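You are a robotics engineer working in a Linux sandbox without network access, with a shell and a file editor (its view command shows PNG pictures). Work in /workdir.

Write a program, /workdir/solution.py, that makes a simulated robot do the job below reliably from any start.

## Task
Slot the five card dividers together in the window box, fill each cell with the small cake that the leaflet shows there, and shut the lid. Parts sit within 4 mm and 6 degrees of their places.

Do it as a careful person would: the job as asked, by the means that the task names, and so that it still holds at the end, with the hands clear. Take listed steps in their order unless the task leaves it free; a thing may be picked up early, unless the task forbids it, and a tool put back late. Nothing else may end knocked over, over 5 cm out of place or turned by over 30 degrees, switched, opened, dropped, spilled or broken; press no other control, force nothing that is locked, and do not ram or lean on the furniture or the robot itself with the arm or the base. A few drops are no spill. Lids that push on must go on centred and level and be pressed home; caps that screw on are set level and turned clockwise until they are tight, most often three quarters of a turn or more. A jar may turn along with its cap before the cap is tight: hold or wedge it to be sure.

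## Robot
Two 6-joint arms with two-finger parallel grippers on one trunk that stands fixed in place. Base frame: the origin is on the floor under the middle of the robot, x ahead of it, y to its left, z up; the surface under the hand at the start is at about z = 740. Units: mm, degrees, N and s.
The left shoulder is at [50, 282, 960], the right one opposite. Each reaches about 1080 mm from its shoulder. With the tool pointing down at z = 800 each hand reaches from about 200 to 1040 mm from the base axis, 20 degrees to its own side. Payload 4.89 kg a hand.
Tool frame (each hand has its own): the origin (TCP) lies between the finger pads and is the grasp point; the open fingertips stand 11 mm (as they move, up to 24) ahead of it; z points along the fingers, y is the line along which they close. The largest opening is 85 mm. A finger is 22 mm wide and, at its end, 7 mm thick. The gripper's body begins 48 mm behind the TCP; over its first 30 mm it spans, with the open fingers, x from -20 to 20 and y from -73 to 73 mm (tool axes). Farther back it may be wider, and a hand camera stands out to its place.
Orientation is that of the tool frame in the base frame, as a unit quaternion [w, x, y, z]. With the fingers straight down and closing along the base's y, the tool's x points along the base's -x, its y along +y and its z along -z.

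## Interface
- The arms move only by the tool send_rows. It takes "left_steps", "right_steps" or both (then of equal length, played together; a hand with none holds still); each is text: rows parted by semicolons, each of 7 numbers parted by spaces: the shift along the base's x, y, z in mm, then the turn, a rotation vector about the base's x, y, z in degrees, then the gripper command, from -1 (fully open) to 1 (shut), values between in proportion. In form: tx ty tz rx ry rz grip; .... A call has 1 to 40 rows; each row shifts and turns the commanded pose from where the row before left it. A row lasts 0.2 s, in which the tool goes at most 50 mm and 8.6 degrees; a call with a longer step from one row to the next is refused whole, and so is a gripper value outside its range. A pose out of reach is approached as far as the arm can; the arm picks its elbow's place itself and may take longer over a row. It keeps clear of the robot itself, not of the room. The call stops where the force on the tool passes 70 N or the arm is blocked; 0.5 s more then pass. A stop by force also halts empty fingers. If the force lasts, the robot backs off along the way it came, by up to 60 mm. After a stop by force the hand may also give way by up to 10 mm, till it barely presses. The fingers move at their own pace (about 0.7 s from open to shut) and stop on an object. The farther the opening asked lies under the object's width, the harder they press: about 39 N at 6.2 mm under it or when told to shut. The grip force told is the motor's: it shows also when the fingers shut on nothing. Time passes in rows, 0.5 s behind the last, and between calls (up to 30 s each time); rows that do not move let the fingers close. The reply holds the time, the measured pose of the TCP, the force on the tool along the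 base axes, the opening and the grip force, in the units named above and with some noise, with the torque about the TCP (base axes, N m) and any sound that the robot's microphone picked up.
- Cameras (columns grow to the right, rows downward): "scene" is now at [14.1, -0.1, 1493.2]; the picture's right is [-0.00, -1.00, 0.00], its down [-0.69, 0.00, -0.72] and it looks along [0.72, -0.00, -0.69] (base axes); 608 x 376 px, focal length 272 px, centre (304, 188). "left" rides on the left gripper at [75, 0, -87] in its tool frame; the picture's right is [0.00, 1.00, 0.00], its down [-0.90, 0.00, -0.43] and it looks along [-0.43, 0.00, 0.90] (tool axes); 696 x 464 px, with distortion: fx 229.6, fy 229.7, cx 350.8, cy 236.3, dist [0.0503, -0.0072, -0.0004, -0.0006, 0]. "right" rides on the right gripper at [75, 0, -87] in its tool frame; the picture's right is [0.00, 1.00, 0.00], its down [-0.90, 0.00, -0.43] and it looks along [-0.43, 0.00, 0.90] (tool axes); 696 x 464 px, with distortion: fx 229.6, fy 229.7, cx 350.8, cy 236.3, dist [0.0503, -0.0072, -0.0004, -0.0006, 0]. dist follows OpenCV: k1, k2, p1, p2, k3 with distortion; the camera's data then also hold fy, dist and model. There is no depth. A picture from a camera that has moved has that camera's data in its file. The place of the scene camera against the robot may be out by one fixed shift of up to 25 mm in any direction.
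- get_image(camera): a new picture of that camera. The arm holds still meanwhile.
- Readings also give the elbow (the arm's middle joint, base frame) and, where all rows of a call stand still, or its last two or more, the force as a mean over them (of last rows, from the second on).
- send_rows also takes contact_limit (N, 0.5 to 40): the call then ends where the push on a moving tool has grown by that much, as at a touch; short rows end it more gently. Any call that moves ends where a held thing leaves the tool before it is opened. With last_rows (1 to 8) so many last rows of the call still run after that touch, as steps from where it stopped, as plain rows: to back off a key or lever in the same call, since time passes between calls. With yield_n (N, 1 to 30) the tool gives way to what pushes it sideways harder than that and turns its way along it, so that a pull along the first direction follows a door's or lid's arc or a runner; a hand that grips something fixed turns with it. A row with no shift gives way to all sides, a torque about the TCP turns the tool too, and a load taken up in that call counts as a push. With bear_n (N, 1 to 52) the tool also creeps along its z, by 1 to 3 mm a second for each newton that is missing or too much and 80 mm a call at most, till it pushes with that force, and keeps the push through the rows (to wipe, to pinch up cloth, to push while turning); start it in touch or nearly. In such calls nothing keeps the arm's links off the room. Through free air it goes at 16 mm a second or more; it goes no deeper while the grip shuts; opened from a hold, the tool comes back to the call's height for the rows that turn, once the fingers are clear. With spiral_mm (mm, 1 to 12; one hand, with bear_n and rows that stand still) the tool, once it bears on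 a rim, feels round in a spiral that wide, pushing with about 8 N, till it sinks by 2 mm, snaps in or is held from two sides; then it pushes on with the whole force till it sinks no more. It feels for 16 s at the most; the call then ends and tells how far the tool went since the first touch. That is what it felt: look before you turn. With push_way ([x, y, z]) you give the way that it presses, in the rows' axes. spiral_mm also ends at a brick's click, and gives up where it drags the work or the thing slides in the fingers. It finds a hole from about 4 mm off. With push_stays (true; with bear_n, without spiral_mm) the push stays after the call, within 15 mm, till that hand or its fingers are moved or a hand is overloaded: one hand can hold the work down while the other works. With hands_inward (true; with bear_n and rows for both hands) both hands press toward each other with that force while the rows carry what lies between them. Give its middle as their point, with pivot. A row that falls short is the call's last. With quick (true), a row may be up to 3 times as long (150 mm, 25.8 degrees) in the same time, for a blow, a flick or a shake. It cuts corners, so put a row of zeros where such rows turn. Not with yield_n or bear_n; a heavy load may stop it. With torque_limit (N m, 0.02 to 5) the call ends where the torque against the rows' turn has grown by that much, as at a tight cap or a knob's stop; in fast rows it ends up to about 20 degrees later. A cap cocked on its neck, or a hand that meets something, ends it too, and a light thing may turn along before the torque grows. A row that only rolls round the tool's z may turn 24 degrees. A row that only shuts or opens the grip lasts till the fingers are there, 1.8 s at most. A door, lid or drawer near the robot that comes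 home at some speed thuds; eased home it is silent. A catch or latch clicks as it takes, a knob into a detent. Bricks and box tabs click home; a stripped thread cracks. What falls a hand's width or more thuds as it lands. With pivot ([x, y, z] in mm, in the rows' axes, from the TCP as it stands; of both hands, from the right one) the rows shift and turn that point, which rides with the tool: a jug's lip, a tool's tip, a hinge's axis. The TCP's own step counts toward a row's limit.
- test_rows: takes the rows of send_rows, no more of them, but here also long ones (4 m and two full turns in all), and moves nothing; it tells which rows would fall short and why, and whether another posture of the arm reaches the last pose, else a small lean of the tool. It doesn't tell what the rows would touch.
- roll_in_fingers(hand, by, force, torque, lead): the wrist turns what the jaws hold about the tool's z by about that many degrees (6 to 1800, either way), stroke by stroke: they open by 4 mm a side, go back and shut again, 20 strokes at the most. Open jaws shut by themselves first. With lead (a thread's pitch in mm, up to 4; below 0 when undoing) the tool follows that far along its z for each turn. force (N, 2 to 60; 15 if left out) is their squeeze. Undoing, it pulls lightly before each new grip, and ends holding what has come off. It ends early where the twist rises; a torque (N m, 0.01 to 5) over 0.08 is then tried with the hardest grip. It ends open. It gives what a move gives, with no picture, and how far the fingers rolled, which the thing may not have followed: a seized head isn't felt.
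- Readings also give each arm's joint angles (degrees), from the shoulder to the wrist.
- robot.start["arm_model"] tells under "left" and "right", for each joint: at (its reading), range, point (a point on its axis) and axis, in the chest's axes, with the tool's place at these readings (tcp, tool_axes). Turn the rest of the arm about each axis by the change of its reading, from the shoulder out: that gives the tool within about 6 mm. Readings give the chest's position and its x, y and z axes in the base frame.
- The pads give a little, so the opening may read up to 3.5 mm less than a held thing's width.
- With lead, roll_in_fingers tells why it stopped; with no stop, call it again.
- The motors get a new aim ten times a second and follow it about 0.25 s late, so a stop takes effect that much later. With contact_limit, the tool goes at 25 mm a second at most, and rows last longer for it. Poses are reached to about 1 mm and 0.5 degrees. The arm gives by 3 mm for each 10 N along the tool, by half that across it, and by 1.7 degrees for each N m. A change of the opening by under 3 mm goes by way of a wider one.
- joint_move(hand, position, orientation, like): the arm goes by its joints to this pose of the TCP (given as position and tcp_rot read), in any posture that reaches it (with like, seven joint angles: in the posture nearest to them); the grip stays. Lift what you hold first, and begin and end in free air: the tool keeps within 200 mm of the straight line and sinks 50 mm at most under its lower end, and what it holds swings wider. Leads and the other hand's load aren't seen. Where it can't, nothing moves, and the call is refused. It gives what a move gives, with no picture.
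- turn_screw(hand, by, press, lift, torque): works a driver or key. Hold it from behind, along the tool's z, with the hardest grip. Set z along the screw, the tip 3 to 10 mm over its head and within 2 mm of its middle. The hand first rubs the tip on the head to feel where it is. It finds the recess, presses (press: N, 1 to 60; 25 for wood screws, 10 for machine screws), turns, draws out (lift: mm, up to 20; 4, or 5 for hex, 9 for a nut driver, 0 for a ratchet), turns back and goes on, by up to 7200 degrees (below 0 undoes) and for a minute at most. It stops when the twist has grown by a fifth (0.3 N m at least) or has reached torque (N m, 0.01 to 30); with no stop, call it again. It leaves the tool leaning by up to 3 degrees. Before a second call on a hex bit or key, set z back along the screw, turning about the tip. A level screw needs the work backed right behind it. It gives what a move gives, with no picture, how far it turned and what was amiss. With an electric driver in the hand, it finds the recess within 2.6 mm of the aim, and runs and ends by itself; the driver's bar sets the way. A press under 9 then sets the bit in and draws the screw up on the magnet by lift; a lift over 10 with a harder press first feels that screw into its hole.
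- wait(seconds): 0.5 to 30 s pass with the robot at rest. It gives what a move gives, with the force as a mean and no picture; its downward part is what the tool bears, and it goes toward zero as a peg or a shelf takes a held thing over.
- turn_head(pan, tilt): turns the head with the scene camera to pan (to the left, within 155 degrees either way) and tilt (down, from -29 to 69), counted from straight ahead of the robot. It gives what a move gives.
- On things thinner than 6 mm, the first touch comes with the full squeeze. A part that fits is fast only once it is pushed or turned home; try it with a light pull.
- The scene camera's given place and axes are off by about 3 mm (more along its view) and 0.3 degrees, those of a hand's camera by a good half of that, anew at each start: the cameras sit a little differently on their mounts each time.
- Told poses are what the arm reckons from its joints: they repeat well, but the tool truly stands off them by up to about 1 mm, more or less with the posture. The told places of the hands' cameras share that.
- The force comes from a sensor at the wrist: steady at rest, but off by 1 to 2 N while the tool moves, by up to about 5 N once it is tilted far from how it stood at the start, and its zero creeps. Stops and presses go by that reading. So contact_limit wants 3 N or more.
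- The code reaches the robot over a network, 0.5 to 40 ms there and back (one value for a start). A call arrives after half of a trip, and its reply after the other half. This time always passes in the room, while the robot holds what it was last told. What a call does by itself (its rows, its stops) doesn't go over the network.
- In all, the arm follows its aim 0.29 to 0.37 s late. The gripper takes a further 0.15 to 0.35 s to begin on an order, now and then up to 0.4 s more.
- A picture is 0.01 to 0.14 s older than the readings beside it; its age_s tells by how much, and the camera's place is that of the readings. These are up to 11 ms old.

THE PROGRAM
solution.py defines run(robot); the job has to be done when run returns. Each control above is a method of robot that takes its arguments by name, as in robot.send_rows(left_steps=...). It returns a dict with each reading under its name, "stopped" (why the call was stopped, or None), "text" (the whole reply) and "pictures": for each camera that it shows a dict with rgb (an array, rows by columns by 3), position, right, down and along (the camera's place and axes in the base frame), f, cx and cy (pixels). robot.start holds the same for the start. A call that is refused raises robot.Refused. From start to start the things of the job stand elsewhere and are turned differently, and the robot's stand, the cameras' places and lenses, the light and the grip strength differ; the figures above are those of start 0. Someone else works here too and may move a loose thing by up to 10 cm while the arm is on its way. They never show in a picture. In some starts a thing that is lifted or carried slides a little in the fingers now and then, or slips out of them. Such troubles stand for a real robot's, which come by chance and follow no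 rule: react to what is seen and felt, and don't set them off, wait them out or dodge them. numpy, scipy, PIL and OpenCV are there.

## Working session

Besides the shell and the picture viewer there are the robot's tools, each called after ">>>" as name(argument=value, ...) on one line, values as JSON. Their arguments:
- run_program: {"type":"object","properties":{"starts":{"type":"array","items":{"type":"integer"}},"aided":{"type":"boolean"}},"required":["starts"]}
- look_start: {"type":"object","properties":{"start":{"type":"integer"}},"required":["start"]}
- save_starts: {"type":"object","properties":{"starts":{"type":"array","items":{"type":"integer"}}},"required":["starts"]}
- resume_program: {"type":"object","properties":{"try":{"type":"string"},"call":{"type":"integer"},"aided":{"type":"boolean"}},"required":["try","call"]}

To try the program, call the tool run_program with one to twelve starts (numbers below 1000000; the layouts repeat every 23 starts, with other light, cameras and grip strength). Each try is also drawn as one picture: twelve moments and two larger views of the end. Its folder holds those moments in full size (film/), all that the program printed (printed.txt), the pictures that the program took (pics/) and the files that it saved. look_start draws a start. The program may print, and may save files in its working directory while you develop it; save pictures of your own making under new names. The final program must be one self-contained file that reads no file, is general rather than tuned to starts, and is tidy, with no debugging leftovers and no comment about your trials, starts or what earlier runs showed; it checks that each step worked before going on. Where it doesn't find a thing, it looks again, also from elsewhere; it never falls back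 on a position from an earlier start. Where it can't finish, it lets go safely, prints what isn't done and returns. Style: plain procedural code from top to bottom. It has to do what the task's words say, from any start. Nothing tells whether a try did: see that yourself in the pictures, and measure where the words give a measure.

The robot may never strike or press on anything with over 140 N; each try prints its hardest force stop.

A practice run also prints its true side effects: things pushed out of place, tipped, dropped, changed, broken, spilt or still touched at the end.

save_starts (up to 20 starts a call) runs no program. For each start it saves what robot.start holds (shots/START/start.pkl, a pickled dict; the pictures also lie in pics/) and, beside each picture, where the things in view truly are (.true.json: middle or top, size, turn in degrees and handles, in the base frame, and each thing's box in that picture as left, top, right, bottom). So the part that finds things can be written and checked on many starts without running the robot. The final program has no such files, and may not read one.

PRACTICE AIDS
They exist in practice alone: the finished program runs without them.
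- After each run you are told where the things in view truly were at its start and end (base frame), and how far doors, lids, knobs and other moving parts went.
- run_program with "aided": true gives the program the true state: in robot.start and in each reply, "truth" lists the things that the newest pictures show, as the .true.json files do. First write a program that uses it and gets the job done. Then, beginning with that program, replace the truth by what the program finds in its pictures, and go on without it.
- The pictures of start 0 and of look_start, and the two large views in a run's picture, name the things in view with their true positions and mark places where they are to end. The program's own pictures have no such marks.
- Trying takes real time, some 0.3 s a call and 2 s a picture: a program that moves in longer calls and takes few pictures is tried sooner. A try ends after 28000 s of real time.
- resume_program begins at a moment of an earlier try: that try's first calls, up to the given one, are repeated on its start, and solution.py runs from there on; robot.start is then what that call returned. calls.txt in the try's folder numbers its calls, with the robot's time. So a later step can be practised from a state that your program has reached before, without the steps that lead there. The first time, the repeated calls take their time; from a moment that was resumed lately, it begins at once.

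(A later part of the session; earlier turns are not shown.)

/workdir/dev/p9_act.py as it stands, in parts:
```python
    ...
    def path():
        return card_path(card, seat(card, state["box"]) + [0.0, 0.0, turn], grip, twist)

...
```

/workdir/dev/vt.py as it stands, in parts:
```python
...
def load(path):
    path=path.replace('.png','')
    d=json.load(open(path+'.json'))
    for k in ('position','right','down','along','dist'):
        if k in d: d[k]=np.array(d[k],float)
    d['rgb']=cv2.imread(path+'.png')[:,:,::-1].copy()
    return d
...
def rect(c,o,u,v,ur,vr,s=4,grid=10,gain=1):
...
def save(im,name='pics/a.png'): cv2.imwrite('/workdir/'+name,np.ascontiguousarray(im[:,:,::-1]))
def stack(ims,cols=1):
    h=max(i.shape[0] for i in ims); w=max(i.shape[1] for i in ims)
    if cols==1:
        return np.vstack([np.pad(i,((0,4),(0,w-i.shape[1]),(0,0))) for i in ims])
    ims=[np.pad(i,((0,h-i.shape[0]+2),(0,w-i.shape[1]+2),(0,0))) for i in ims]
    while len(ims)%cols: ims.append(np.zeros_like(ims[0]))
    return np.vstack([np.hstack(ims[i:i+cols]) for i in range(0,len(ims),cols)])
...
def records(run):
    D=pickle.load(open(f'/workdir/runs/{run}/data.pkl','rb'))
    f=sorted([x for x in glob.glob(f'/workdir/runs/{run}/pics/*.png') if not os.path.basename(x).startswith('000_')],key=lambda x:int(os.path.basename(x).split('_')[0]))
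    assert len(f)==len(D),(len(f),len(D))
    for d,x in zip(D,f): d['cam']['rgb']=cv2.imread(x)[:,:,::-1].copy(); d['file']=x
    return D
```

```bash
cd /workdir; cat dev/p9*.py; cat dev/x_log.py dev/s.sh dev/off.py dev/build.py
```

```text
# ---------------------------------------------------------------- handling the cakes

def holds(hand):
    """Whether something keeps the fingers apart; a cake does that so gently that it takes several readings."""
    for _ in range(3):
        if grip_force(hand) > 0.35:
            return opening(hand) > 1.2
        send(hand, np.zeros((1, 6)))
    return False


def release(hand, width):
    set_opening(hand, width)
    state["load"][hand] = state["held"][hand] = None


def follow_cake(cake, hand):
    """How far the cake stands from where it was noted, as far as this hand's camera can tell."""
    view = look(hand)
    seen = fit_level([view], cake, 6.0) if cake["kind"] else fit_cup([view], cake["middle"])
    shift, sight = seen["middle"] - cake["middle"], cake["middle"] - view["place"]
    if tilt_of(cake) > 10.0 or np.linalg.norm(sight[:2]) > -sight[2]:
        across = view["tool"][1][:, 1]
        shift = across * (shift @ across) * (cake["kind"] is not None)
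    if np.linalg.norm(shift) > 9.0 or seen["quality"] < (0.45 if cake["kind"] else -1.0):
        raise Trouble("a cake is not where it was")
    cake["middle"] = cake["middle"] + shift
    return np.append(shift, (0.0, 0.0))


def lift_cake(cake, hand, height):
    """Closes the fingers gently on the cake and lifts it."""
    grip = state["pose"][hand]
    wide = state["width"][hand]
    for width in (CAKE_WIDTH, CAKE_WIDTH - 1.5):
        set_opening(hand, width)
        if holds(hand):
            break
        set_opening(hand, wide)
    else:
        raise Trouble("the fingers closed on no cake")
    cake["where"], cake["grip"] = "hand", grip
    state["held"][hand] = cake
    state["load"][hand] = np.array([[*(cake["middle"] - grip[:3]) @ tool_axes(grip), 25.0]])
    glide(hand, [raised(grip, height)], 14.0)


def take_cake(cake, hand, grip):
    travel(hand, backed(grip, 70.0), CAKE_OPENING)
    for back in (30.0, 0.0):
        grip = grip + follow_cake(cake, hand)
        glide(hand, [backed(grip, back)], 12.0)
    lift_cake(cake, hand, 40.0)


def put_cake(cake, hand, drop):
    """Sets the held cake down on the table or the board."""
    travel(hand, raised(drop, 40.0))
    glide(hand, [raised(drop, 8.0)], 12.0)
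    feel(hand, drop, 4.0, 1.5)
    axis, offset = (cake["axis"], cake["middle"] - cake["grip"][:3]) @ tool_axes(cake["grip"])
    axis = tool_axes(drop) @ axis
    cake.update(where="table", middle=drop[:3] + tool_axes(drop) @ offset, axis=UP if axis[2] > 0.77 else axis)
    release(hand, CAKE_OPENING)
    glide(hand, [backed(state["pose"][hand], 70.0)], 14.0)


def shift_cake(cake, boxes, fetchers=tuple(SIDE)):
    """Moves a cake to a free place clear of the box's frames, and turns it toward upright on the way."""
    inspect(cake)
    plan = plan_shift(cake, boxes, fetchers)
    if plan is None:
        raise Trouble("a cake lies where no hand can take it")
    hand, grip, drop = plan
    take_cake(cake, hand, grip)
    put_cake(cake, hand, drop)
    inspect(cake)


def stand_cakes_up():
    for _ in range(4 * len(CELLS)):
        toppled = [cake for cake in cakes_at("table") if tilt_of(cake) > 10.0]
        if not toppled:
            return
        shift_cake(min(toppled, key=tilt_of), [state["box"]])
    raise Trouble("the toppled cakes do not stay upright")


def lower_cake(cake, hand, cell):
    """Sets the held cake in the middle of its cell."""
    pose = cell_pose(hand, cell, state["box"])
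    turn = pose[3] - state["box"][2]
    travel(hand, raised(pose, 50.0))
    view = look(hand)
    follow_box([view])
    place, axes = measured(hand)
    carried = dict(cake, middle=place + axes @ state["load"][hand][0, :3])
    seen = fit_level([view], carried, 4.0)
    slide = (seen["middle"] - carried["middle"]) @ heading(pose[3])
    if not holds(hand) or seen["quality"] < 0.5 or abs(slide) > 3.5:
        raise Trouble("the cake has slid in the fingers")
    pose = over_cell(cell, state["box"], [state["box"][2] + turn])[0]
    pose[:3] -= heading(pose[3]) * np.clip(0.6 * slide, -1.5, 1.5)
    glide(hand, [raised(pose, 50.0), raised(pose, 20.0)], 10.0)
    if feel(hand, pose, 4.0, 2.0) and state["pose"][hand][2] > pose[2] + 4.0:
        glide(hand, [raised(pose, 50.0)], 10.0)
        raise Trouble("the cake does not go down into its cell")
    cake.update(where="cell", cell=cell, middle=to_world(state["box"], CELLS[cell]), axis=UP)
    release(hand, CELL_OPENING)
    glide(hand, [raised(pose, 10.0)], 4.0)
    glide(hand, [raised(pose, 50.0)], 14.0)
    view = look(hand)
    follow_box([view])
    cake.update(fit_level([view], cake, 4.0))


def fill_cell(cell):
    """Brings a cake of the kind that the leaflet shows to a cell, by way of the table if one hand cannot."""
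    for _ in range(4):
        if any(cake["cell"] == cell for cake in cakes_at("cell")):
            return
        stand_cakes_up()
        hands = cell_hands(cell, state["box"])
        cakes = [cake for cake in cakes_at("table") if cake["kind"] == state["kinds"][cell]]
        if not cakes or not hands:
            raise Trouble("no %s cake can be brought to its cell" % state["kinds"][cell])
        ways = [(cake, *grip) for cake in cakes if (grip := plain_grip(cake, hands))]
        if ways:
            cake, hand, grip = ways[0]
            take_cake(cake, hand, grip)
            lower_cake(cake, hand, cell)
        else:
            shift_cake(cakes[0], [state["box"]], hands)
    raise Trouble("no cake gets within reach of its cell")


# ---------------------------------------------------------------- handling the box and the cards

def drag_box(goal):
    """Slides the box by a wall to the goal."""
    plan = plan_drag(state["box"], goal)
    if plan is None:
        raise Trouble("no hand can slide the box")
    hand, wall, grip = plan
    travel(hand, raised(drag_path(state["box"], goal, wall, grip, 2)[0], 45.0), WALL_OPENING)
    follow_box([look(hand)])
    path = drag_path(state["box"], goal, wall, grip, 12)
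    glide(hand, [raised(path[0], 45.0), raised(path[0], 18.0)], 12.0)
    if feel(hand, path[0], 5.0, 3.0):
        raise Trouble("the fingers do not get over the box's wall")
    set_opening(hand, 0.0)
    if not holds(hand):
        raise Trouble("the fingers closed on no wall")
    glide(hand, path[1:], 10.0, 3.0)
    note_box(goal)
    set_opening(hand, WALL_OPENING)
    glide(hand, [raised(path[-1], 45.0)], 12.0)
    follow_box([look(hand)], 9.0)


def bring_box_near():
    """Slides the box to where the arms reach all of it, after clearing the cakes out of its way."""
    for _ in range(3):
        plan = plan_box()
        if plan is None:
            raise Trouble("there is no place at which the arms reach the whole box")
        goal, blocking = plan
        if np.allclose(goal, state["box"]):
            return
        for cake in blocking:
            shift_cake(cake, np.linspace(state["box"], goal, 8))
        drag_box(goal)
        if workable(state["box"]):
            return
    raise Trouble("the box does not get within reach")


def take_card(card, hand, grip):
    tips = BOARD_Z + CARD_HEIGHT - CARD_GRIP_DEPTH
    travel(hand, raised(pinch(card["frame"], tips, grip), 60.0), CARD_OPENING + 22.0)
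    frame, quality = fit_frame([look(hand)], card_pairs(card["length"], BOARD_Z + CARD_HEIGHT, False), card["frame"],
                               4.0, 0.5)
    if quality < 0.1:
        raise Trouble("a divider is not where it was")
    card["frame"][:2] = to_world(card["frame"], to_frame(card["frame"], frame) * (0, 1, 0))[:2]
    pose = pinch(card["frame"], tips, grip)
    set_opening(hand, CARD_OPENING)
    glide(hand, [raised(pose, 60.0), raised(pose, 18.0)], 14.0)
    if feel(hand, pose, 5.0, 3.0):
        raise Trouble("the fingers do not get over a divider")
    set_opening(hand, 0.0)
    if not holds(hand):
        raise Trouble("the fingers closed on no divider")
    spine = to_world(card["frame"], combinations(np.linspace(-0.46, 0.46, 13) * card["length"], [0], [BOARD_Z + 14]))
    state["load"][hand] = np.column_stack([(spine - pose[:3]) @ tool_axes(pose), np.full(len(spine), 14.0)])
    card["where"], card["grip"], state["held"][hand] = "hand", pose, card
    glide(hand, [raised(pose, 20.0)], 5.0)
    glide(hand, [raised(pose, 60.0)], 14.0)


def lower_card(card, hand, grip, turn, twist):
    """Brings the held card askew under the rim, turns it straight and feels it down into its slots."""
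    def path():
        return card_path(card, seat(card, state["box"]) + [0.0, 0.0, turn], grip, twist)

    travel(hand, path()[0])
    follow_box([look(hand)])
    over, under, straight, _ = path()
    glide(hand, [over])
    if feel(hand, under, 4.0, 2.5):
        raise Trouble("the divider meets the box's rim")
    glide(hand, [straight], 5.0, 2.0)
    follow_box([look(hand)])
    along = heading(straight[3])
    home = path()[3]
    home[:3] -= along * ((home[:3] - straight[:3]) @ along)
    for offset in (0.0, 1.2, -1.2, 2.4, -2.4):
        goal = home + np.append(offset * heading(home[3] + 90.0), (0.0, 0.0))
        glide(hand, [[*goal[:2], straight[2], *goal[3:]]], 6.0)
        feel(hand, raised(goal, -2.0), 5.0, 1.5)
        if state["pose"][hand][2] < home[2] + 8.0:
            card["where"] = "box"
            release(hand, CARD_OPENING)
            glide(hand, [raised(goal, 55.0)], 12.0)
            return
    raise Trouble("the divider does not find its slots")


def set_card(card):
    if card["where"] == "box":
        return
    plan = plan_card(card, state["box"])
    if plan is None:
        raise Trouble("no hand can bring a divider to the box")
    hand, grip, turn, twist = plan
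    take_card(card, hand, grip)
    lower_card(card, hand, grip, turn, twist)
    follow_box([look(hand)])


def shut_lid():
    plan = plan_lid(state["box"])
    if plan is None:
        raise Trouble("no hand reaches the lid")
    hand, grip = plan
    travel(hand, raised(lid_path(state["box"], grip, [state["lid"] + 8.0])[0], 30.0), LID_OPENING)
    follow_box([look(hand)])
    path = lid_path(state["box"], grip, np.arange(state["lid"] + 8.0, 5.9, -1.5))
    glide(hand, [raised(path[0], 30.0), path[0]], 8.0)
    glide(hand, path[1:])
    state["lid"] = 0.0
    shut = lid_path(state["box"], grip, [0.0])[0]
    feel(hand, raised(shut, -4.0), 5.0, 1.0)
    glide(hand, [raised(shut, 30.0)], 8.0)


# ---------------------------------------------------------------- the job

def free_hand(hand):
    """Puts back what the hand still holds and draws it out of the work."""
    thing = state["held"][hand]
    if thing is not None and holds(hand) and "kind" in thing:
        glide(hand, [raised(state["pose"][hand], max(0.0, RIM_Z + 60.0 - state["pose"][hand][2]))], 10.0)
        drop = plan_drop(thing, hand, thing["grip"], thing["grip"][4], tilt_of(thing), [state["box"]], SIDE)
        put_cake(thing, hand, thing["grip"] if drop is None else drop)
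    elif thing is not None and holds(hand):
        glide(hand, [raised(state["pose"][hand], max(0.0, RIM_Z + 55.0 - state["pose"][hand][2]))], 10.0)
        travel(hand, raised(thing["grip"], 40.0))
        feel(hand, thing["grip"], 5.0, 2.0)
        thing["where"] = "rack"
    elif thing is not None:
        thing["where"] = "lost"
    release(hand, CARD_OPENING if state["width"][hand] < CARD_OPENING else max(state["width"][hand], CELL_OPENING))
    if state["pose"][hand][2] < RIM_Z + 60.0:
        glide(hand, [within_reach(hand, backed(state["pose"][hand], 60.0))], 10.0)


def attempt(step, *things):
    """Does a step; after trouble it frees the hands, looks round anew and tries again."""
    for tries_left in range(4, -1, -1):
        try:
            return step(*things)
        except Trouble as trouble:
            print("Trouble:", trouble)
            for hand in SIDE:
                free_hand(hand)
            if not tries_left:
                raise
            look_round()


def run(robot):
    begin(robot)
    try:
        look_round()
        attempt(read_leaflet)
        attempt(bring_box_near)
        for card in state["cards"]:
            attempt(set_card, card)
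        for cell in range(len(CELLS)):
            attempt(fill_cell, cell)
        attempt(shut_lid)
    except (Trouble, robot.Refused) as trouble:
        print("Not done:", trouble)
    for hand in SIDE:
        travel(hand, rest_pose(hand), alone=False)
# development-only logging (wraps the program's functions)
import sys, json, pickle, time, traceback
np.set_printoptions(suppress=True, precision=1, linewidth=220)
DEV={'truth':{}, 'data':[], 'n':0, 'depth':0, 't0':time.time(), 'last':[]}
def say(*a): print('%4d %5.0f'%(DEV['n'],time.time()-DEV['t0']),' '*DEV['depth'],*a,file=DEV['log'])
def brief(x):
    if isinstance(x,dict) and 'middle' in x: return '<%s %s t%.0f q%.2f %s>'%(x['kind'],x['middle'],tilt_of(x),x.get('quality',0),x['where'])
    if isinstance(x,dict) and 'slot' in x: return '<card %d %s %s>'%(x['slot'],x['frame'],x['where'])
    if isinstance(x,dict): return '<view>'
    if isinstance(x,(list,tuple)): return '['+', '.join(brief(y) for y in x)+']'
    if isinstance(x,np.ndarray) and x.size>8: return 'arr%s'%(x.shape,)
    if isinstance(x,(float,np.floating)): return '%.2f'%x
    return str(x)
def true_near(p,names=None,r=40):
    T=[t for t in DEV['last'] if (names is None or any(n in t['name'] for n in names)) and np.linalg.norm(np.array(t['centre'][:2])-p[:2])<r]
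    return ' '.join('TRUE(%s %s yaw%d t%d)'%(t['name'][:5],np.array(t['centre']),t['yaw'],t['tilt']) for t in T)
def traced(name,result=True,args=True,extra=None):
    f=globals()[name]
    def g(*a,**k):
        if args: say(name,*[brief(x) for x in a])
        DEV['depth']+=1
        try: r=f(*a,**k)
        finally: DEV['depth']-=1
        if result: say('=',name,brief(r),extra(a,r) if extra else '')
        return r
    globals()[name]=g
class Spy:
    def __init__(s,robot): s.robot=robot; s.start=robot.start; s.Refused=robot.Refused
    def send_rows(s,**k):
        DEV['n']+=1; r=s.robot.send_rows(**k); h='left' if 'left_steps' in k else 'right'
        snd=[l for l in r['text'].split('\n') if 'sound' in l.lower() or 'heard' in l.lower()]
        if r['stopped'] or snd or 'contact_limit' in k or np.linalg.norm(r[h+'_contact_force'])>4:
            say('rows',h,np.array(r[h+'_position']),'F',np.array(r[h+'_contact_force']),'w',r[h+'_gripper_width'],'g',r[h+'_grip_force'],'STOP '+r['stopped'] if r['stopped'] else '',*snd)
        return r
    def get_image(s,camera):
        DEV['n']+=1; r=s.robot.get_image(camera=camera); p=dict(r['pictures'][camera]); p.pop('rgb')
        T=r.get('truth') or []; DEV['last']=T
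        DEV['data'].append(dict(n=DEV['n'],tag=[f.name for f in traceback.extract_stack() if f.name not in ('g','look','get_image')][-3:],hand=camera,pose=state['pose'][camera].copy(),meas=measured(camera),width=opening(camera),cam=p,truth=T,
            state=pickle.dumps({k:v for k,v in state.items() if k not in ('robot','reading')})))
        h=state['held'][camera]
        if h is not None:
            place,axes=measured(camera); mid=place+axes@state['load'][camera][:,:3].mean(0)
            T=[t for t in T if np.linalg.norm(t['centre']-mid)<25]
            if T: say('INHAND',T[0]['name'],(T[0]['centre']-mid)@axes,'tilt',T[0]['tilt'])
        return r
for n in ('take_cake','put_cake','shift_cake','lower_cake','fill_cell','drag_box','take_card','lower_card','shut_lid','free_hand','look_round'): traced(n,False)
for n in ('plan_shift','plan_card','plan_drag','plan_lid','plan_box'): traced(n,True,False) if n in ('plan_shift','plan_box') else None
traced('inspect',True,False,lambda a,r:brief(a[0])+true_near(a[0]['middle'],KINDS))
traced('follow_cake',True,False,lambda a,r:brief(a[0])+true_near(a[0]['middle'],KINDS))
traced('lift_cake',True,False,lambda a,r:'w %.1f g %.1f'%(opening(a[1]),grip_force(a[1])))
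traced('note_cakes',True,False,lambda a,r:'\n'+'\n'.join('            '+brief(c) for c in state['cakes']))
traced('read_leaflet',True,False,lambda a,r:' '.join(k[:3] for k in state['kinds']))
_ff=fit_frame
def fit_frame(views,pairs,guess,spread,turn):
    f,q=_ff(views,pairs,guess,spread,turn)
    say('fit_frame',len(views),f,'moved',f-guess,'q%.2f'%q,true_near(f,('box','divider'),12 if len(pairs)<150 else 30) if len(views)==1 else ''); return f,q
_fl=fit_level
def fit_level(views,cake,spread=0.0):
    r=_fl(views,cake,spread)
    if cake['where'] in ('hand','cell'): say('fit_level',brief(r),'moved',r['middle']-cake['middle'],'inbox',to_frame(state['box'],r['middle']),true_near(r['middle'],KINDS,20))
    return r
def verdict(robot):
    T=list(robot.get_image(camera='scene').get('truth') or [])
    b=[t for t in T if t['name']=='window box']
    if not b: return
    box=np.array([*b[0]['centre'][:2],b[0]['yaw']],float)
    if abs(wrap(state['box'][2]-box[2]))<0.9: box[2]=state['box'][2]
    out=[]
    for t in T:
        p=to_frame(box,t['centre']); k=t['name'].split()[0]
        if k in KINDS:
            own=CELLS[2*KINDS.index(k):2*KINDS.index(k)+2]; d=p-own[np.argmin(np.linalg.norm(own-p,axis=1))]
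            out.append('%s%s(%.1f,%.1f,%.0f t%d)'%('!!' if np.linalg.norm(d)>3.3 or t['tilt']>4 else '',k[:3],*d,t['tilt']))
        elif 'divider' in t['name']:
            x=0 if k=='long' else min(SLOTS,key=lambda s:abs(s-p[0])); d=p-(x,0,768.5); y=(t['yaw']-box[2]-(k!='long')*90+90)%180-90
            out.append('%s%s(%.1f,%.1f,%.0f y%.0f t%d)'%('!!' if np.linalg.norm(d)>3 or t['tilt']>4 or abs(y)>4 else '',k[:2],*d,y,t['tilt']))
        elif 'lid' in t['name']: out.append('lid%s'%{a:t[a] for a in t if a not in ('name','box','size','foot_top_z')})
    say('VERDICT n=%d'%len(out),' '.join(out))
_run=run
def run(robot):
    DEV['log']=open('log.txt','w',buffering=1)
    real=sys.stdout
    class Tee:
        def write(s,t):
            real.write(t)
            if t.strip(): say('PRINT',t)
        def flush(s): real.flush()
    sys.stdout=Tee()
    try:
        _run(Spy(robot))
        verdict(robot)
    except Exception: say(traceback.format_exc()); raise
    finally:
        sys.stdout=real; pickle.dump(DEV['data'],open('data.pkl','wb'))
#!/bin/bash
# summary of logged runs: s.sh 023
for d in /workdir/runs/$1*; do echo "== $(basename $d)"; grep -E "PRINT|VERDICT|Traceback|Error|left the tool|thud" $d/log.txt | sed 's/the commanded pose is now the measured one//' | cut -c1-${2:-420}; done
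# offline harness: loads the parts and recorded runs
import sys,glob,pickle,time
sys.path.insert(0,'/workdir/dev')
import vt
from vt import save,stack
exec(''.join(open(p).read() for p in sorted(glob.glob('/workdir/dev/p[0-9]*.py'))))
np.set_printoptions(suppress=True, precision=2, linewidth=200)
RUNS=['010_start5','010_start15','010_start17']+['013_start%d'%i for i in (23,24,29,30,37,43,45)]
def fresh():
    state.clear(); state.update(white={},mount={h:np.zeros(3) for h in SIDE},lid=LID_OPEN,load={h:None for h in SIDE})
def load_run(run):
    D=vt.records(run); T={}
    for d in D:
        for t in d['truth'] or []: T.setdefault((t['name'],tuple(np.round(np.array(t['centre'])/3))),t)
    return D,list(T.values())
def view_of(d): return make_view(d['hand'],d['cam'],d['meas'],d['width'])
def tbox(T):
    b=[t for t in T if t['name']=='window box'][0]; return np.array([*b['centre'][:2],b['yaw']])
def tcakes(T): return [t for t in T if t['name'].split()[0] in KINDS]
def u8(x): return np.clip(x,0,255).astype(np.uint8)

def prepared(run):
    fresh(); D,T=load_run(run); S=[]
    for h in SIDE:
        vs=[view_of(d) for d in D if d['hand']==h and d['tag']=='survey']; calibrate_camera(h,vs); S+=vs
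    return D,T,S
PAL={'steamed':(255,0,160),'sesame':(255,190,0),'coconut':(0,220,0),'chocolate':(255,0,0),'yam':(150,0,255),'lid':(0,90,255),'board':(70,60,30),'card':(0,170,170),'white':(90,90,90)}
def classes(v): return u8(sum(colour(v,k)[...,None]*np.array(c) for k,c in PAL.items()))

def restore(run,n):
    """state and view at picture call n of a logged run"""
    D=vt.records(run); d=[d for d in D if d['n']==n][0]
    state.clear(); state.update(pickle.loads(d['state'])); return d,view_of(d)
def overlay(v,pts,col=(255,0,0),im=None,k=2):
    im=cv2.resize(u8(v['rgb']),None,fx=k,fy=k,interpolation=cv2.INTER_CUBIC) if im is None else im
    for p in project(v,np.reshape(pts,(-1,3))): cv2.circle(im,(int((p[0]+.5)*k),int((p[1]+.5)*k)),0,col,-1)
    return im
import sys,glob
parts=sorted(glob.glob('/workdir/dev/p[0-9]*.py'))
args=sys.argv[1:]
s=''.join(open(p).read() for p in parts)
for a in args: s+='\n\n'+open('/workdir/dev/'+a).read()
open('/workdir/solution.py','w').write(s)
compile(s,'solution.py','exec')
```

```bash
cd /workdir; python3 - <<'E'
import json,glob
import numpy as np
for s in range(23):
    T={}
    for f in glob.glob(f'shots/{s}/pics/*.true.json')+glob.glob(f'shots/{s}/*.true.json'):
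        j=json.load(open(f))
        L=j if isinstance(j,list) else j.get('things') or j.get('truth') or list(j.values())[0]
        for t in L: T.setdefault(t['name'],t)
    if s==0: print(list(T)); print([T[k] for k in T if 'door' in k or 'board' in k])
    print(s,[(k,T[k].get('centre'),T[k].get('yaw'),T[k].get('size')) for k in T if 'door' in k or 'long' in k or 'lever' in k or 'board' in k])
E
```

```text
['window box', 'long divider', 'short divider', 'steamed cake', 'sesame ball', 'coconut cake', 'chocolate cake', 'yam cake']
[]
0 [('long divider', [774.0, -108.0, 766.0], 0.0, [298.0, 3.0, 28.0])]
1 [('long divider', [788.0, -60.0, 766.0], 0.0, [298.0, 3.0, 28.0])]
2 [('long divider', [779.0, -206.0, 766.0], 0.0, [298.0, 3.0, 28.0])]
3 [('long divider', [788.0, -210.0, 766.0], 0.0, [298.0, 3.0, 28.0])]
4 [('long divider', [788.0, -260.0, 766.0], 0.0, [298.0, 3.0, 28.0])]
5 [('long divider', [888.0, -160.0, 766.0], 0.0, [298.0, 3.0, 28.0])]
6 [('long divider', [788.0, -260.0, 766.0], 0.0, [298.0, 3.0, 28.0])]
7 [('long divider', [838.0, -110.0, 766.0], 0.0, [298.0, 3.0, 28.0])]
8 [('long divider', [788.0, -160.0, 766.0], 0.0, [298.0, 3.0, 28.0])]
9 [('long divider', [788.0, -210.0, 766.0], 0.0, [298.0, 3.0, 28.0])]
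10 [('long divider', [786.0, -254.0, 766.0], 0.0, [298.0, 3.0, 28.0])]
11 [('long divider', [790.0, -161.0, 766.0], 0.0, [298.0, 3.0, 28.0])]
12 [('long divider', [788.0, -60.0, 766.0], 0.0, [298.0, 3.0, 28.0])]
13 [('long divider', [788.0, -160.0, 766.0], 0.0, [298.0, 3.0, 28.0])]
14 [('long divider', [788.0, -160.0, 766.0], 0.0, [298.0, 3.0, 28.0])]
15 [('long divider', [788.0, -160.0, 766.0], 0.0, [298.0, 3.0, 28.0])]
16 [('long divider', [788.0, -210.0, 766.0], 0.0, [298.0, 3.0, 28.0])]
17 [('long divider', [788.0, -260.0, 766.0], 0.0, [298.0, 3.0, 28.0])]
18 [('long divider', [777.0, -109.0, 766.0], 0.0, [298.0, 3.0, 28.0])]
19 [('long divider', [788.0, -110.0, 766.0], 0.0, [298.0, 3.0, 28.0])]
20 [('long divider', [788.0, -260.0, 766.0], 0.0, [298.0, 3.0, 28.0])]
21 [('long divider', [788.0, -260.0, 766.0], 0.0, [298.0, 3.0, 28.0])]
22 [('long divider', [788.0, -260.0, 766.0], 0.0, [298.0, 3.0, 28.0])]
```

```bash
cd /workdir; python3 - <<'E'
import sys,glob,pickle,os
sys.path.insert(0,'dev')
import vt
import numpy as np
for r in sorted(glob.glob('runs/*')):
    if not os.path.exists(r+'/data.pkl'): continue
    try: D=vt.records(os.path.basename(r))
    except Exception as e: continue
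    T={}
    for d in D:
        if not isinstance(d,dict): continue
        for t in d.get('truth') or []: T.setdefault(t['name'],t)
    s=int(r.split('start')[-1])
    print(os.path.basename(r),s%23,[(k,T[k].get('centre'),T[k].get('yaw')) for k in T if 'door' in k or 'long' in k or 'lever' in k or 'board' in k or 'leaf' in k])
print([T[k] for k in T if 'door' in k or 'lever' in k])
E
ls runs/026_start112; ls runs/026_start112/film; cat dev/vt.py; grep -n "PRINT\|STOP" runs/026_start112/log.txt | cut -c1-220 | head -30
```

```text
010_start15 15 [('long divider', [788.0, -160.0, 766.0], 0.0)]
010_start17 17 [('long divider', [788.0, -260.0, 766.0], 0.0), ('small cake board', [788.0, -70.0, 751.0], -90.0)]
010_start5 5 [('long divider', [888.0, -160.0, 766.0], 0.0)]
011_start9 9 [('long divider', [788.0, -210.0, 766.0], 0.0)]
013_start23 0 [('long divider', [774.0, -108.0, 766.0], 0.0)]
013_start24 1 [('long divider', [788.0, -60.0, 766.0], 0.0), ('small cake board', [788.0, 130.0, 751.0], -90.0)]
013_start29 6 [('long divider', [788.0, -260.0, 766.0], 0.0)]
013_start30 7 [('long divider', [838.0, -110.0, 766.0], 0.0), ('small cake board', [838.0, 80.0, 751.0], -90.0)]
013_start37 14 [('long divider', [788.0, -160.0, 766.0], 0.0)]
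013_start43 20 [('long divider', [788.0, -260.0, 766.0], 0.0)]
013_start45 22 [('long divider', [788.0, -260.0, 766.0], 0.0)]
014_start55 9 [('long divider', [788.0, -210.0, 766.0], 0.0)]
015_start55 9 [('long divider', [788.0, -210.0, 766.0], 0.0)]
[]
calls.txt
data.pkl
film
film.png
log.txt
pics
printed.txt
solution.py
00_0s.png
01_21s.png
02_52s.png
03_71s.png
04_99s.png
05_121s.png
06_153s.png
07_185s.png
08_236s.png
09_278s.png
10_354s.png
11_381s.png
import numpy as np, cv2, json
np.set_printoptions(suppress=True, precision=2, linewidth=160)
def load(path):
    path=path.replace('.png','')
    d=json.load(open(path+'.json'))
    for k in ('position','right','down','along','dist'):
        if k in d: d[k]=np.array(d[k],float)
    d['rgb']=cv2.imread(path+'.png')[:,:,::-1].copy()
    return d
def proj(c,P):
    P=np.asarray(P,float)-c['position']
    z=P@c['along']; x=P@c['right']/z; y=P@c['down']/z
    if 'dist' in c:
        k1,k2,p1,p2,k3=c['dist']; r2=x*x+y*y; s=1+r2*(k1+r2*(k2+r2*k3))
        x,y=x*s+2*p1*x*y+p2*(r2+2*x*x),y*s+p1*(r2+2*y*y)+2*p2*x*y
    return np.stack([c['f']*x+c['cx'],c.get('fy',c['f'])*y+c['cy']],-1)
def rect(c,o,u,v,ur,vr,s=4,grid=10,gain=1):
    a=np.arange(ur[0],ur[1],1/s); b=np.arange(vr[0],vr[1],1/s)
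    P=np.array(o,float)+a[None,:,None]*np.array(u,float)+b[:,None,None]*np.array(v,float)
    m=proj(c,P).astype(np.float32)
    im=cv2.remap(c['rgb'],m[...,0],m[...,1],cv2.INTER_CUBIC)
    im=np.clip(im*float(gain),0,255).astype(np.uint8)
    if grid:
        for x in np.arange(np.ceil(ur[0]/grid)*grid,ur[1],grid):
            for y in np.arange(np.ceil(vr[0]/grid)*grid,vr[1],grid):
                cv2.circle(im,(int(round((x-ur[0])*s)),int(round((y-vr[0])*s))),1,(255,0,0) if x==0 or y==0 else (0,255,255),-1)
    return im
def save(im,name='pics/a.png'): cv2.imwrite('/workdir/'+name,np.ascontiguousarray(im[:,:,::-1]))
def stack(ims,cols=1):
    h=max(i.shape[0] for i in ims); w=max(i.shape[1] for i in ims)
    if cols==1:
        return np.vstack([np.pad(i,((0,4),(0,w-i.shape[1]),(0,0))) for i in ims])
    ims=[np.pad(i,((0,h-i.shape[0]+2),(0,w-i.shape[1]+2),(0,0))) for i in ims]
    while len(ims)%cols: ims.append(np.zeros_like(ims[0]))
    return np.vstack([np.hstack(ims[i:i+cols]) for i in range(0,len(ims),cols)])
import pickle,glob,os
def records(run):
    D=pickle.load(open(f'/workdir/runs/{run}/data.pkl','rb'))
    f=sorted([x for x in glob.glob(f'/workdir/runs/{run}/pics/*.png') if not os.path.basename(x).startswith('000_')],key=lambda x:int(os.path.basename(x).split('_')[0]))
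    assert len(f)==len(D),(len(f),len(D))
    for d,x in zip(D,f): d['cam']['rgb']=cv2.imread(x)[:,:,::-1].copy(); d['file']=x
    return D
30:  51    74   rows right [772.2 -29.5 793.9] F [-0.7  0.4  1.1] w 2.3 g 20.3 STOP stopped in row 26 (right hand): the force on the tool changed by as much as was asked; the commanded pose now lies on the row's line, as
52:  93   129   rows right [760.3   7.2 793.3] F [-0.3  0.7  1.3] w 2.3 g 20.2 STOP stopped in row 26 (right hand): the force on the tool changed by as much as was asked; the commanded pose now lies on the row's line, as
63: 114   156   rows right [738.1 -50.6 793.6] F [-0.5  0.4  1.7] w 2.3 g 20.4 STOP stopped in row 26 (right hand): the force on the tool changed by as much as was asked; the commanded pose now lies on the row's line, as
74: 135   183   rows right [ 717.6 -104.2  793.5] F [-1.4  0.1  1.3] w 2.3 g 20.6 STOP stopped in row 26 (right hand): the force on the tool changed by as much as was asked; the commanded pose now lies on the row's line,
83: 150   203     rows left [637.  309.4 814. ] F [-0.4  0.4  0. ] w 58.5 g 0.0 STOP stopped in row 3 (left hand): the arm was blocked (forearm on something outside); the commanded pose is now the measured one heard: thu
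84: 150   203  PRINT Trouble:
85: 150   203  PRINT the left hand was stopped: stopped in row 3 (left hand): the arm was blocked (forearm on something outside); the commanded pose is now the measured one
108: 183   247     rows left [637.3 309.  814.8] F [-0.4  0.2 -0.4] w 58.5 g 0.1 STOP stopped in row 3 (left hand): the arm was blocked (forearm on something outside); the commanded pose is now the measured one heard: th
109: 183   247  PRINT Trouble:
110: 183   247  PRINT the left hand was stopped: stopped in row 3 (left hand): the arm was blocked (forearm on something outside); the commanded pose is now the measured one
132: 214   288  PRINT Trouble:
133: 214   288  PRINT the left hand was stopped: it fell short
136: 216   290  PRINT Not done:
137: 216   290  PRINT the left hand was stopped: it fell short
```

View /workdir/runs/026_start112/film/10_354s.png

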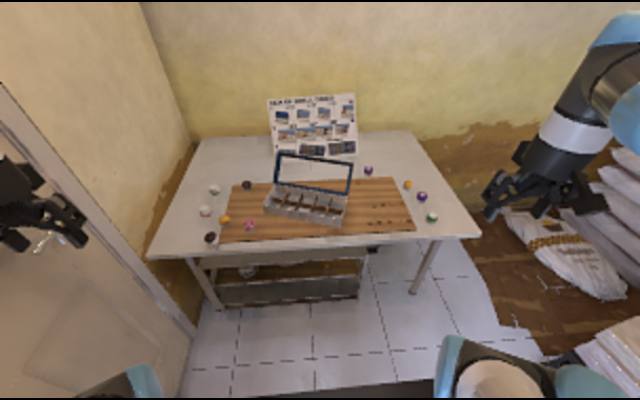

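```bash
cd /workdir; python3 - <<'E'
import cv2,numpy as np,glob
ims=[]
for s in (1,7,20,4,5,13,9,0):
    f=glob.glob(f'shots/{s}/pics/*scene.png')[0]
    im=cv2.imread(f); cv2.putText(im,str(s),(560,30),0,0.8,(0,0,255),2); ims.append(im)
cv2.imwrite('pics/a.png',np.vstack([np.hstack(ims[i:i+2]) for i in range(0,8,2)]))
E
```

```text
(no output)
```

View /workdir/pics/a.png

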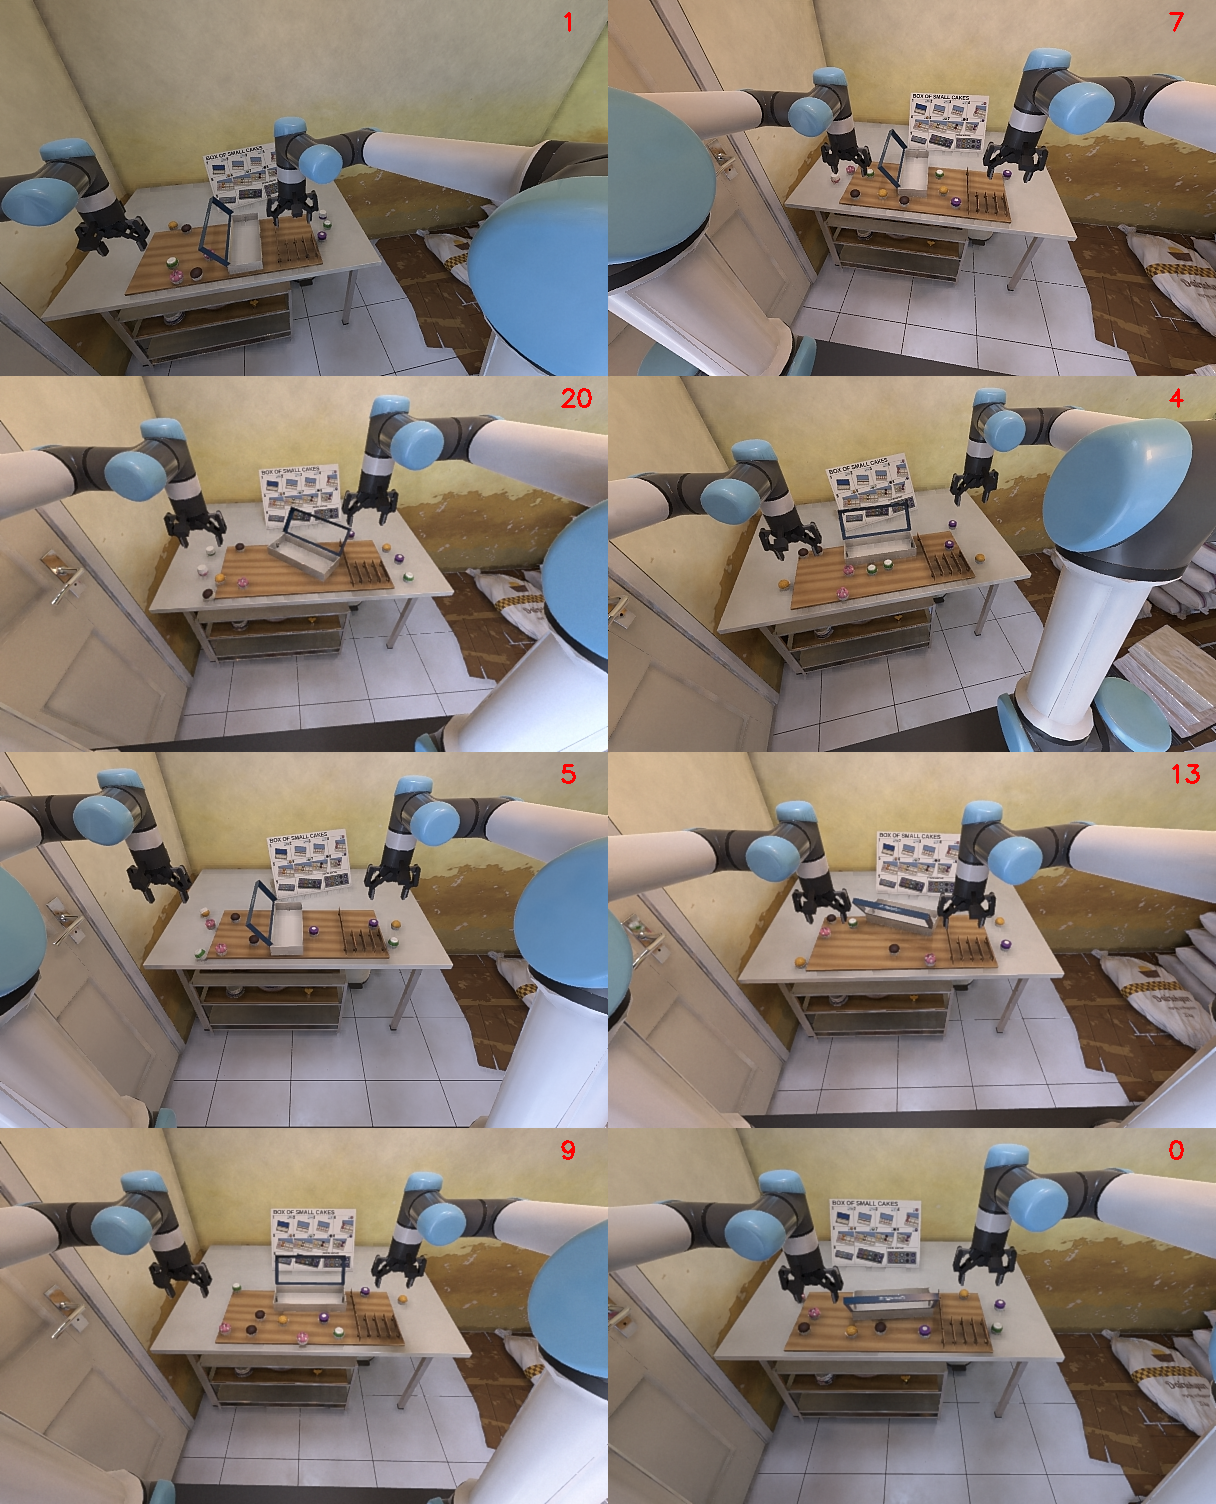

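```bash
cd /workdir; python3 - <<'E'
import cv2,numpy as np,glob,sys,json
sys.path.insert(0,'dev'); import vt
off={20:(788,-70),5:(888,30),13:(788,30),9:(788,-20),7:(838,80),17:(788,-70)}
ims=[]
for s,(bx,by) in off.items():
    c=vt.load(glob.glob(f'shots/{s}/pics/*scene.png')[0])
    im=vt.rect(c,(bx,by+690,0),(1,0,0),(0,0,-1),(-700,100),(-1400,-700),s=0.6,grid=100,gain=1.3)
    cv2.putText(im,str(s),(10,30),0,0.8,(255,0,0),2); ims.append(im)
vt.save(vt.stack(ims,3))
D=vt.records('026_start112')
for d in D:
    for t in d['truth']:
        if 'door' in t['name'] or 'lever' in t['name']: print(t); break
    else: continue
    break
E
grep -i -n "door\|lever" runs/026_start112/printed.txt runs/026_start112/calls.txt | head
```

```text
Traceback (most recent call last):
  File "<stdin>", line 10, in <module>
  File "/workdir/dev/vt.py", line 40, in records
    assert len(f)==len(D),(len(f),len(D))
           ^^^^^^^^^^^^^^
AssertionError: (62, 61)
```

View /workdir/pics/a.png

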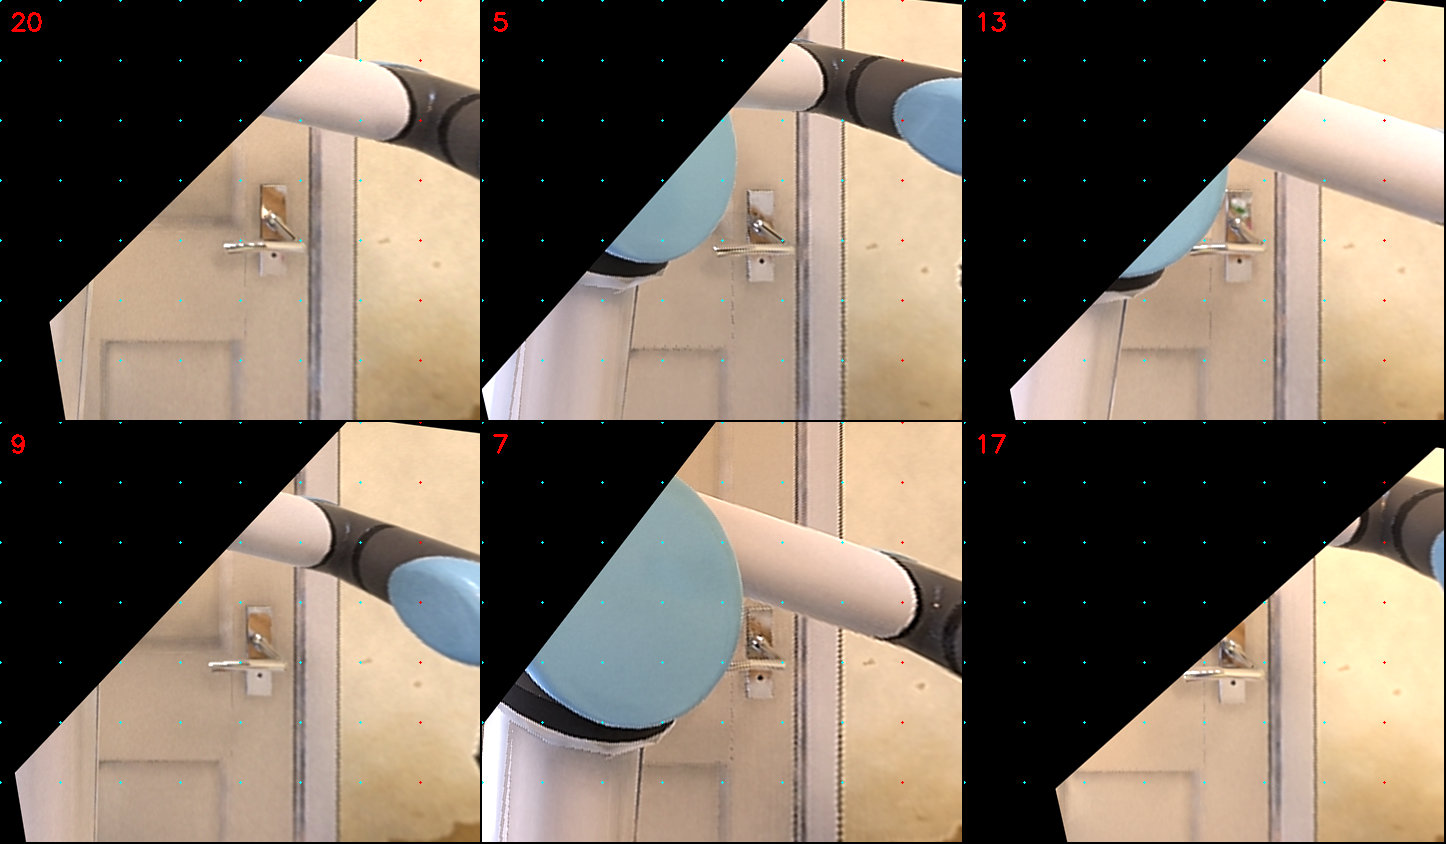

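```bash
cd /workdir
sed -i 's/    assert len(f)==len(D),(len(f),len(D))/    f=[x for x in f if "scene" not in x]\n    assert len(f)==len(D),(len(f),len(D))/' dev/vt.py
grep -n -B7 -A1 "PRINT Trouble" runs/026_start107/log.txt | cut -c1-200; echo; grep -n -B5 "PRINT Trouble" runs/026_start100/log.txt | cut -c1-220; grep -h INHAND runs/026_start{97,100,107}/log.txt | grep divider | cut -c1-100 | head -40
```

```text
167- 343   442  fill_cell 2
168- 343   442   take_cake <sesame [ 920.3 -373.7  759. ] t0 q0.86 table> right [ 917.9 -373.7  782.1    0.     6. ]
169- 347   448    = follow_cake [-0.  -0.2  0.   0.   0. ] <sesame [ 920.3 -373.9  759. ] t0 q0.86 table>TRUE(sesam [ 920. -373.  759.] yaw130 t0)
170- 349   449    = follow_cake [-0.4  0.1  0.   0.   0. ] <sesame [ 919.8 -373.8  759. ] t0 q0.86 table>TRUE(sesam [ 920. -373.  759.] yaw130 t0)
171- 353   453    = lift_cake None w 40.3 g 0.5
172- 353   453   lower_cake <sesame [ 919.8 -373.8  759. ] t0 q0.86 hand> right 2
173- 354   456    rows right [809.  -89.8 968.8] F [ 0.2 -1.1 -0.9] w 40.0 g 0.0 STOP stopped in row 19 (right hand): the held thing left the tool; the commanded pose is now the measured one heard: th
174: 354   456  PRINT Trouble:
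175- 354   456  PRINT the right hand was stopped: stopped in row 19 (right hand): the held thing left the tool; the commanded pose is now the measured one
--
286- 535   688  fill_cell 8
287- 535   688   take_cake <yam [ 811.4 -383.1  759. ] t0 q0.87 table> right [ 809.  -383.1  782.1    0.     6. ]
288- 538   693    = follow_cake [-0.7 -0.2  0.   0.   0. ] <yam [ 810.8 -383.3  759. ] t0 q0.87 table>TRUE(yam c [ 812. -383.  759.] yaw-44 t0)
289- 540   694    = follow_cake [ 0.1 -0.2  0.   0.   0. ] <yam [ 810.9 -383.5  759. ] t0 q0.87 table>TRUE(yam c [ 812. -383.  759.] yaw-44 t0)
290- 544   698    = lift_cake None w 39.1 g 0.9
291- 544   698   lower_cake <yam [ 810.9 -383.5  759. ] t0 q0.87 hand> right 8
292- 545   700    rows right [ 794.1 -341.7 1008.1] F [ 0.1 -1.2 -1.6] w 43.5 g 0.2 STOP stopped in row 10 (right hand): the held thing left the tool; the commanded pose is now the measured one heard:
293: 545   700  PRINT Trouble:
294- 545   700  PRINT the right hand was stopped: stopped in row 10 (right hand): the held thing left the tool; the commanded pose is now the measured one

112- 226   302    = follow_cake [-0.1  0.4  0.   0.   0. ] <steamed [656.2 380.8 771. ] t0 q0.76 table>TRUE(steam [656. 381. 771.] yaw-1 t0)
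113- 231   306    = lift_cake None w 40.0 g 0.0
114- 231   306   lower_cake <steamed [656.2 380.8 771. ] t0 q0.76 hand> left 0
115- 233   311    fit_frame 1 [731.3  31.1  88. ] moved [-2.3  2.5 -0.2] q0.51 TRUE(windo [731.  30. 775.] yaw88 t0) TRUE(long  [731.  29. 769.] yaw88 t0) TRUE(short [732.  59. 769.] yaw-2 t0)
116- 233   311    fit_level <steamed [698.3 -91.3 834.4] t0 q0.00 hand> moved [0. 0. 0.] inbox [-123.5   28.7  834.4] 
117: 236   312  PRINT Trouble:
--
251- 430   545    = lift_cake None w 40.9 g 0.9
252- 430   545   lower_cake <yam [ 971.7 -331.7  759. ] t0 q0.83 hand> right 9
253- 432   549    INHAND yam cake [-2.6  0.7  0.4] tilt 0
254- 432   549    fit_frame 1 [730.1  27.9  87.7] moved [-2.8  0.3 -0.4] q0.48 TRUE(windo [731.  30. 775.] yaw88 t0) TRUE(long  [731.  29. 769.] yaw88 t0) TRUE(short [730.   0. 769.] yaw-2 t3)
255- 432   549    fit_level <yam [767.4 145.7 834.2] t0 q0.49 hand> moved [-1.2 -1.   0. ] inbox [119.2 -32.5 834.2] TRUE(yam c [770. 149. 834.] yaw-34 t0)
256: 432   549  PRINT Trouble:
  98   140   INHAND long divider [ 0.9 -0.1 -0.1] tilt 0
 102   145   INHAND long divider [ 1.1 -0.1  0.4] tilt 0
 119   167   INHAND short divider [ 1.3  0.5 -0.6] tilt 0
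 123   173   INHAND short divider [1.3 0.3 0. ] tilt 0
 140   194   INHAND short divider [ 1.1 -0.4 -0. ] tilt 0
 144   200   INHAND short divider [ 1.5  0.  -0.6] tilt 0
 161   221   INHAND short divider [ 1.   0.3 -1. ] tilt 0
 165   227   INHAND short divider [ 1.   0.6 -0.8] tilt 0
 182   248   INHAND short divider [ 1.2  0.1 -0.3] tilt 1
 186   255   INHAND short divider [ 1.3  0.6 -0. ] tilt 1
  75   102   INHAND long divider [ 0.4 -0.2  0.9] tilt 0
  79   107   INHAND long divider [0.9 0.2 0.6] tilt 0
  96   126   INHAND short divider [-0.2  0.5  0.2] tilt 0
 100   132   INHAND short divider [ 0.3  0.7 -0. ] tilt 0
 117   150   INHAND short divider [ 0.2  0.3 -0.2] tilt 0
 121   156   INHAND short divider [ 0.1  0.6 -0. ] tilt 0
 138   178   INHAND short divider [-0.5  0.2  1. ] tilt 2
 142   184   INHAND short divider [-0.2  0.1  0.9] tilt 2
 159   207   INHAND short divider [ 0.9 -0.9  2.3] tilt 4
 163   214   INHAND short divider [ 0.9 -0.4  2.1] tilt 5
  46    67   INHAND long divider [-0.3 -0.2  1.6] tilt 0
  50    71   INHAND long divider [-0.1 -0.4  1.4] tilt 0
  67    92   INHAND short divider [ 0.8 -0.  -0. ] tilt 0
  71    98   INHAND short divider [ 0.9 -0.2  0.5] tilt 0
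  88   121   INHAND short divider [-0.1  0.5 -0.9] tilt 0
  92   126   INHAND short divider [-0.3  0.  -0.1] tilt 0
 109   147   INHAND short divider [ 0.6  0.1 -0.2] tilt 0
 113   153   INHAND short divider [ 0.1  0.2 -0.1] tilt 0
 130   176   INHAND short divider [-0.1 -0.5 -0.7] tilt 0
 134   181   INHAND short divider [-0.3 -0.3 -0.8] tilt 0
```

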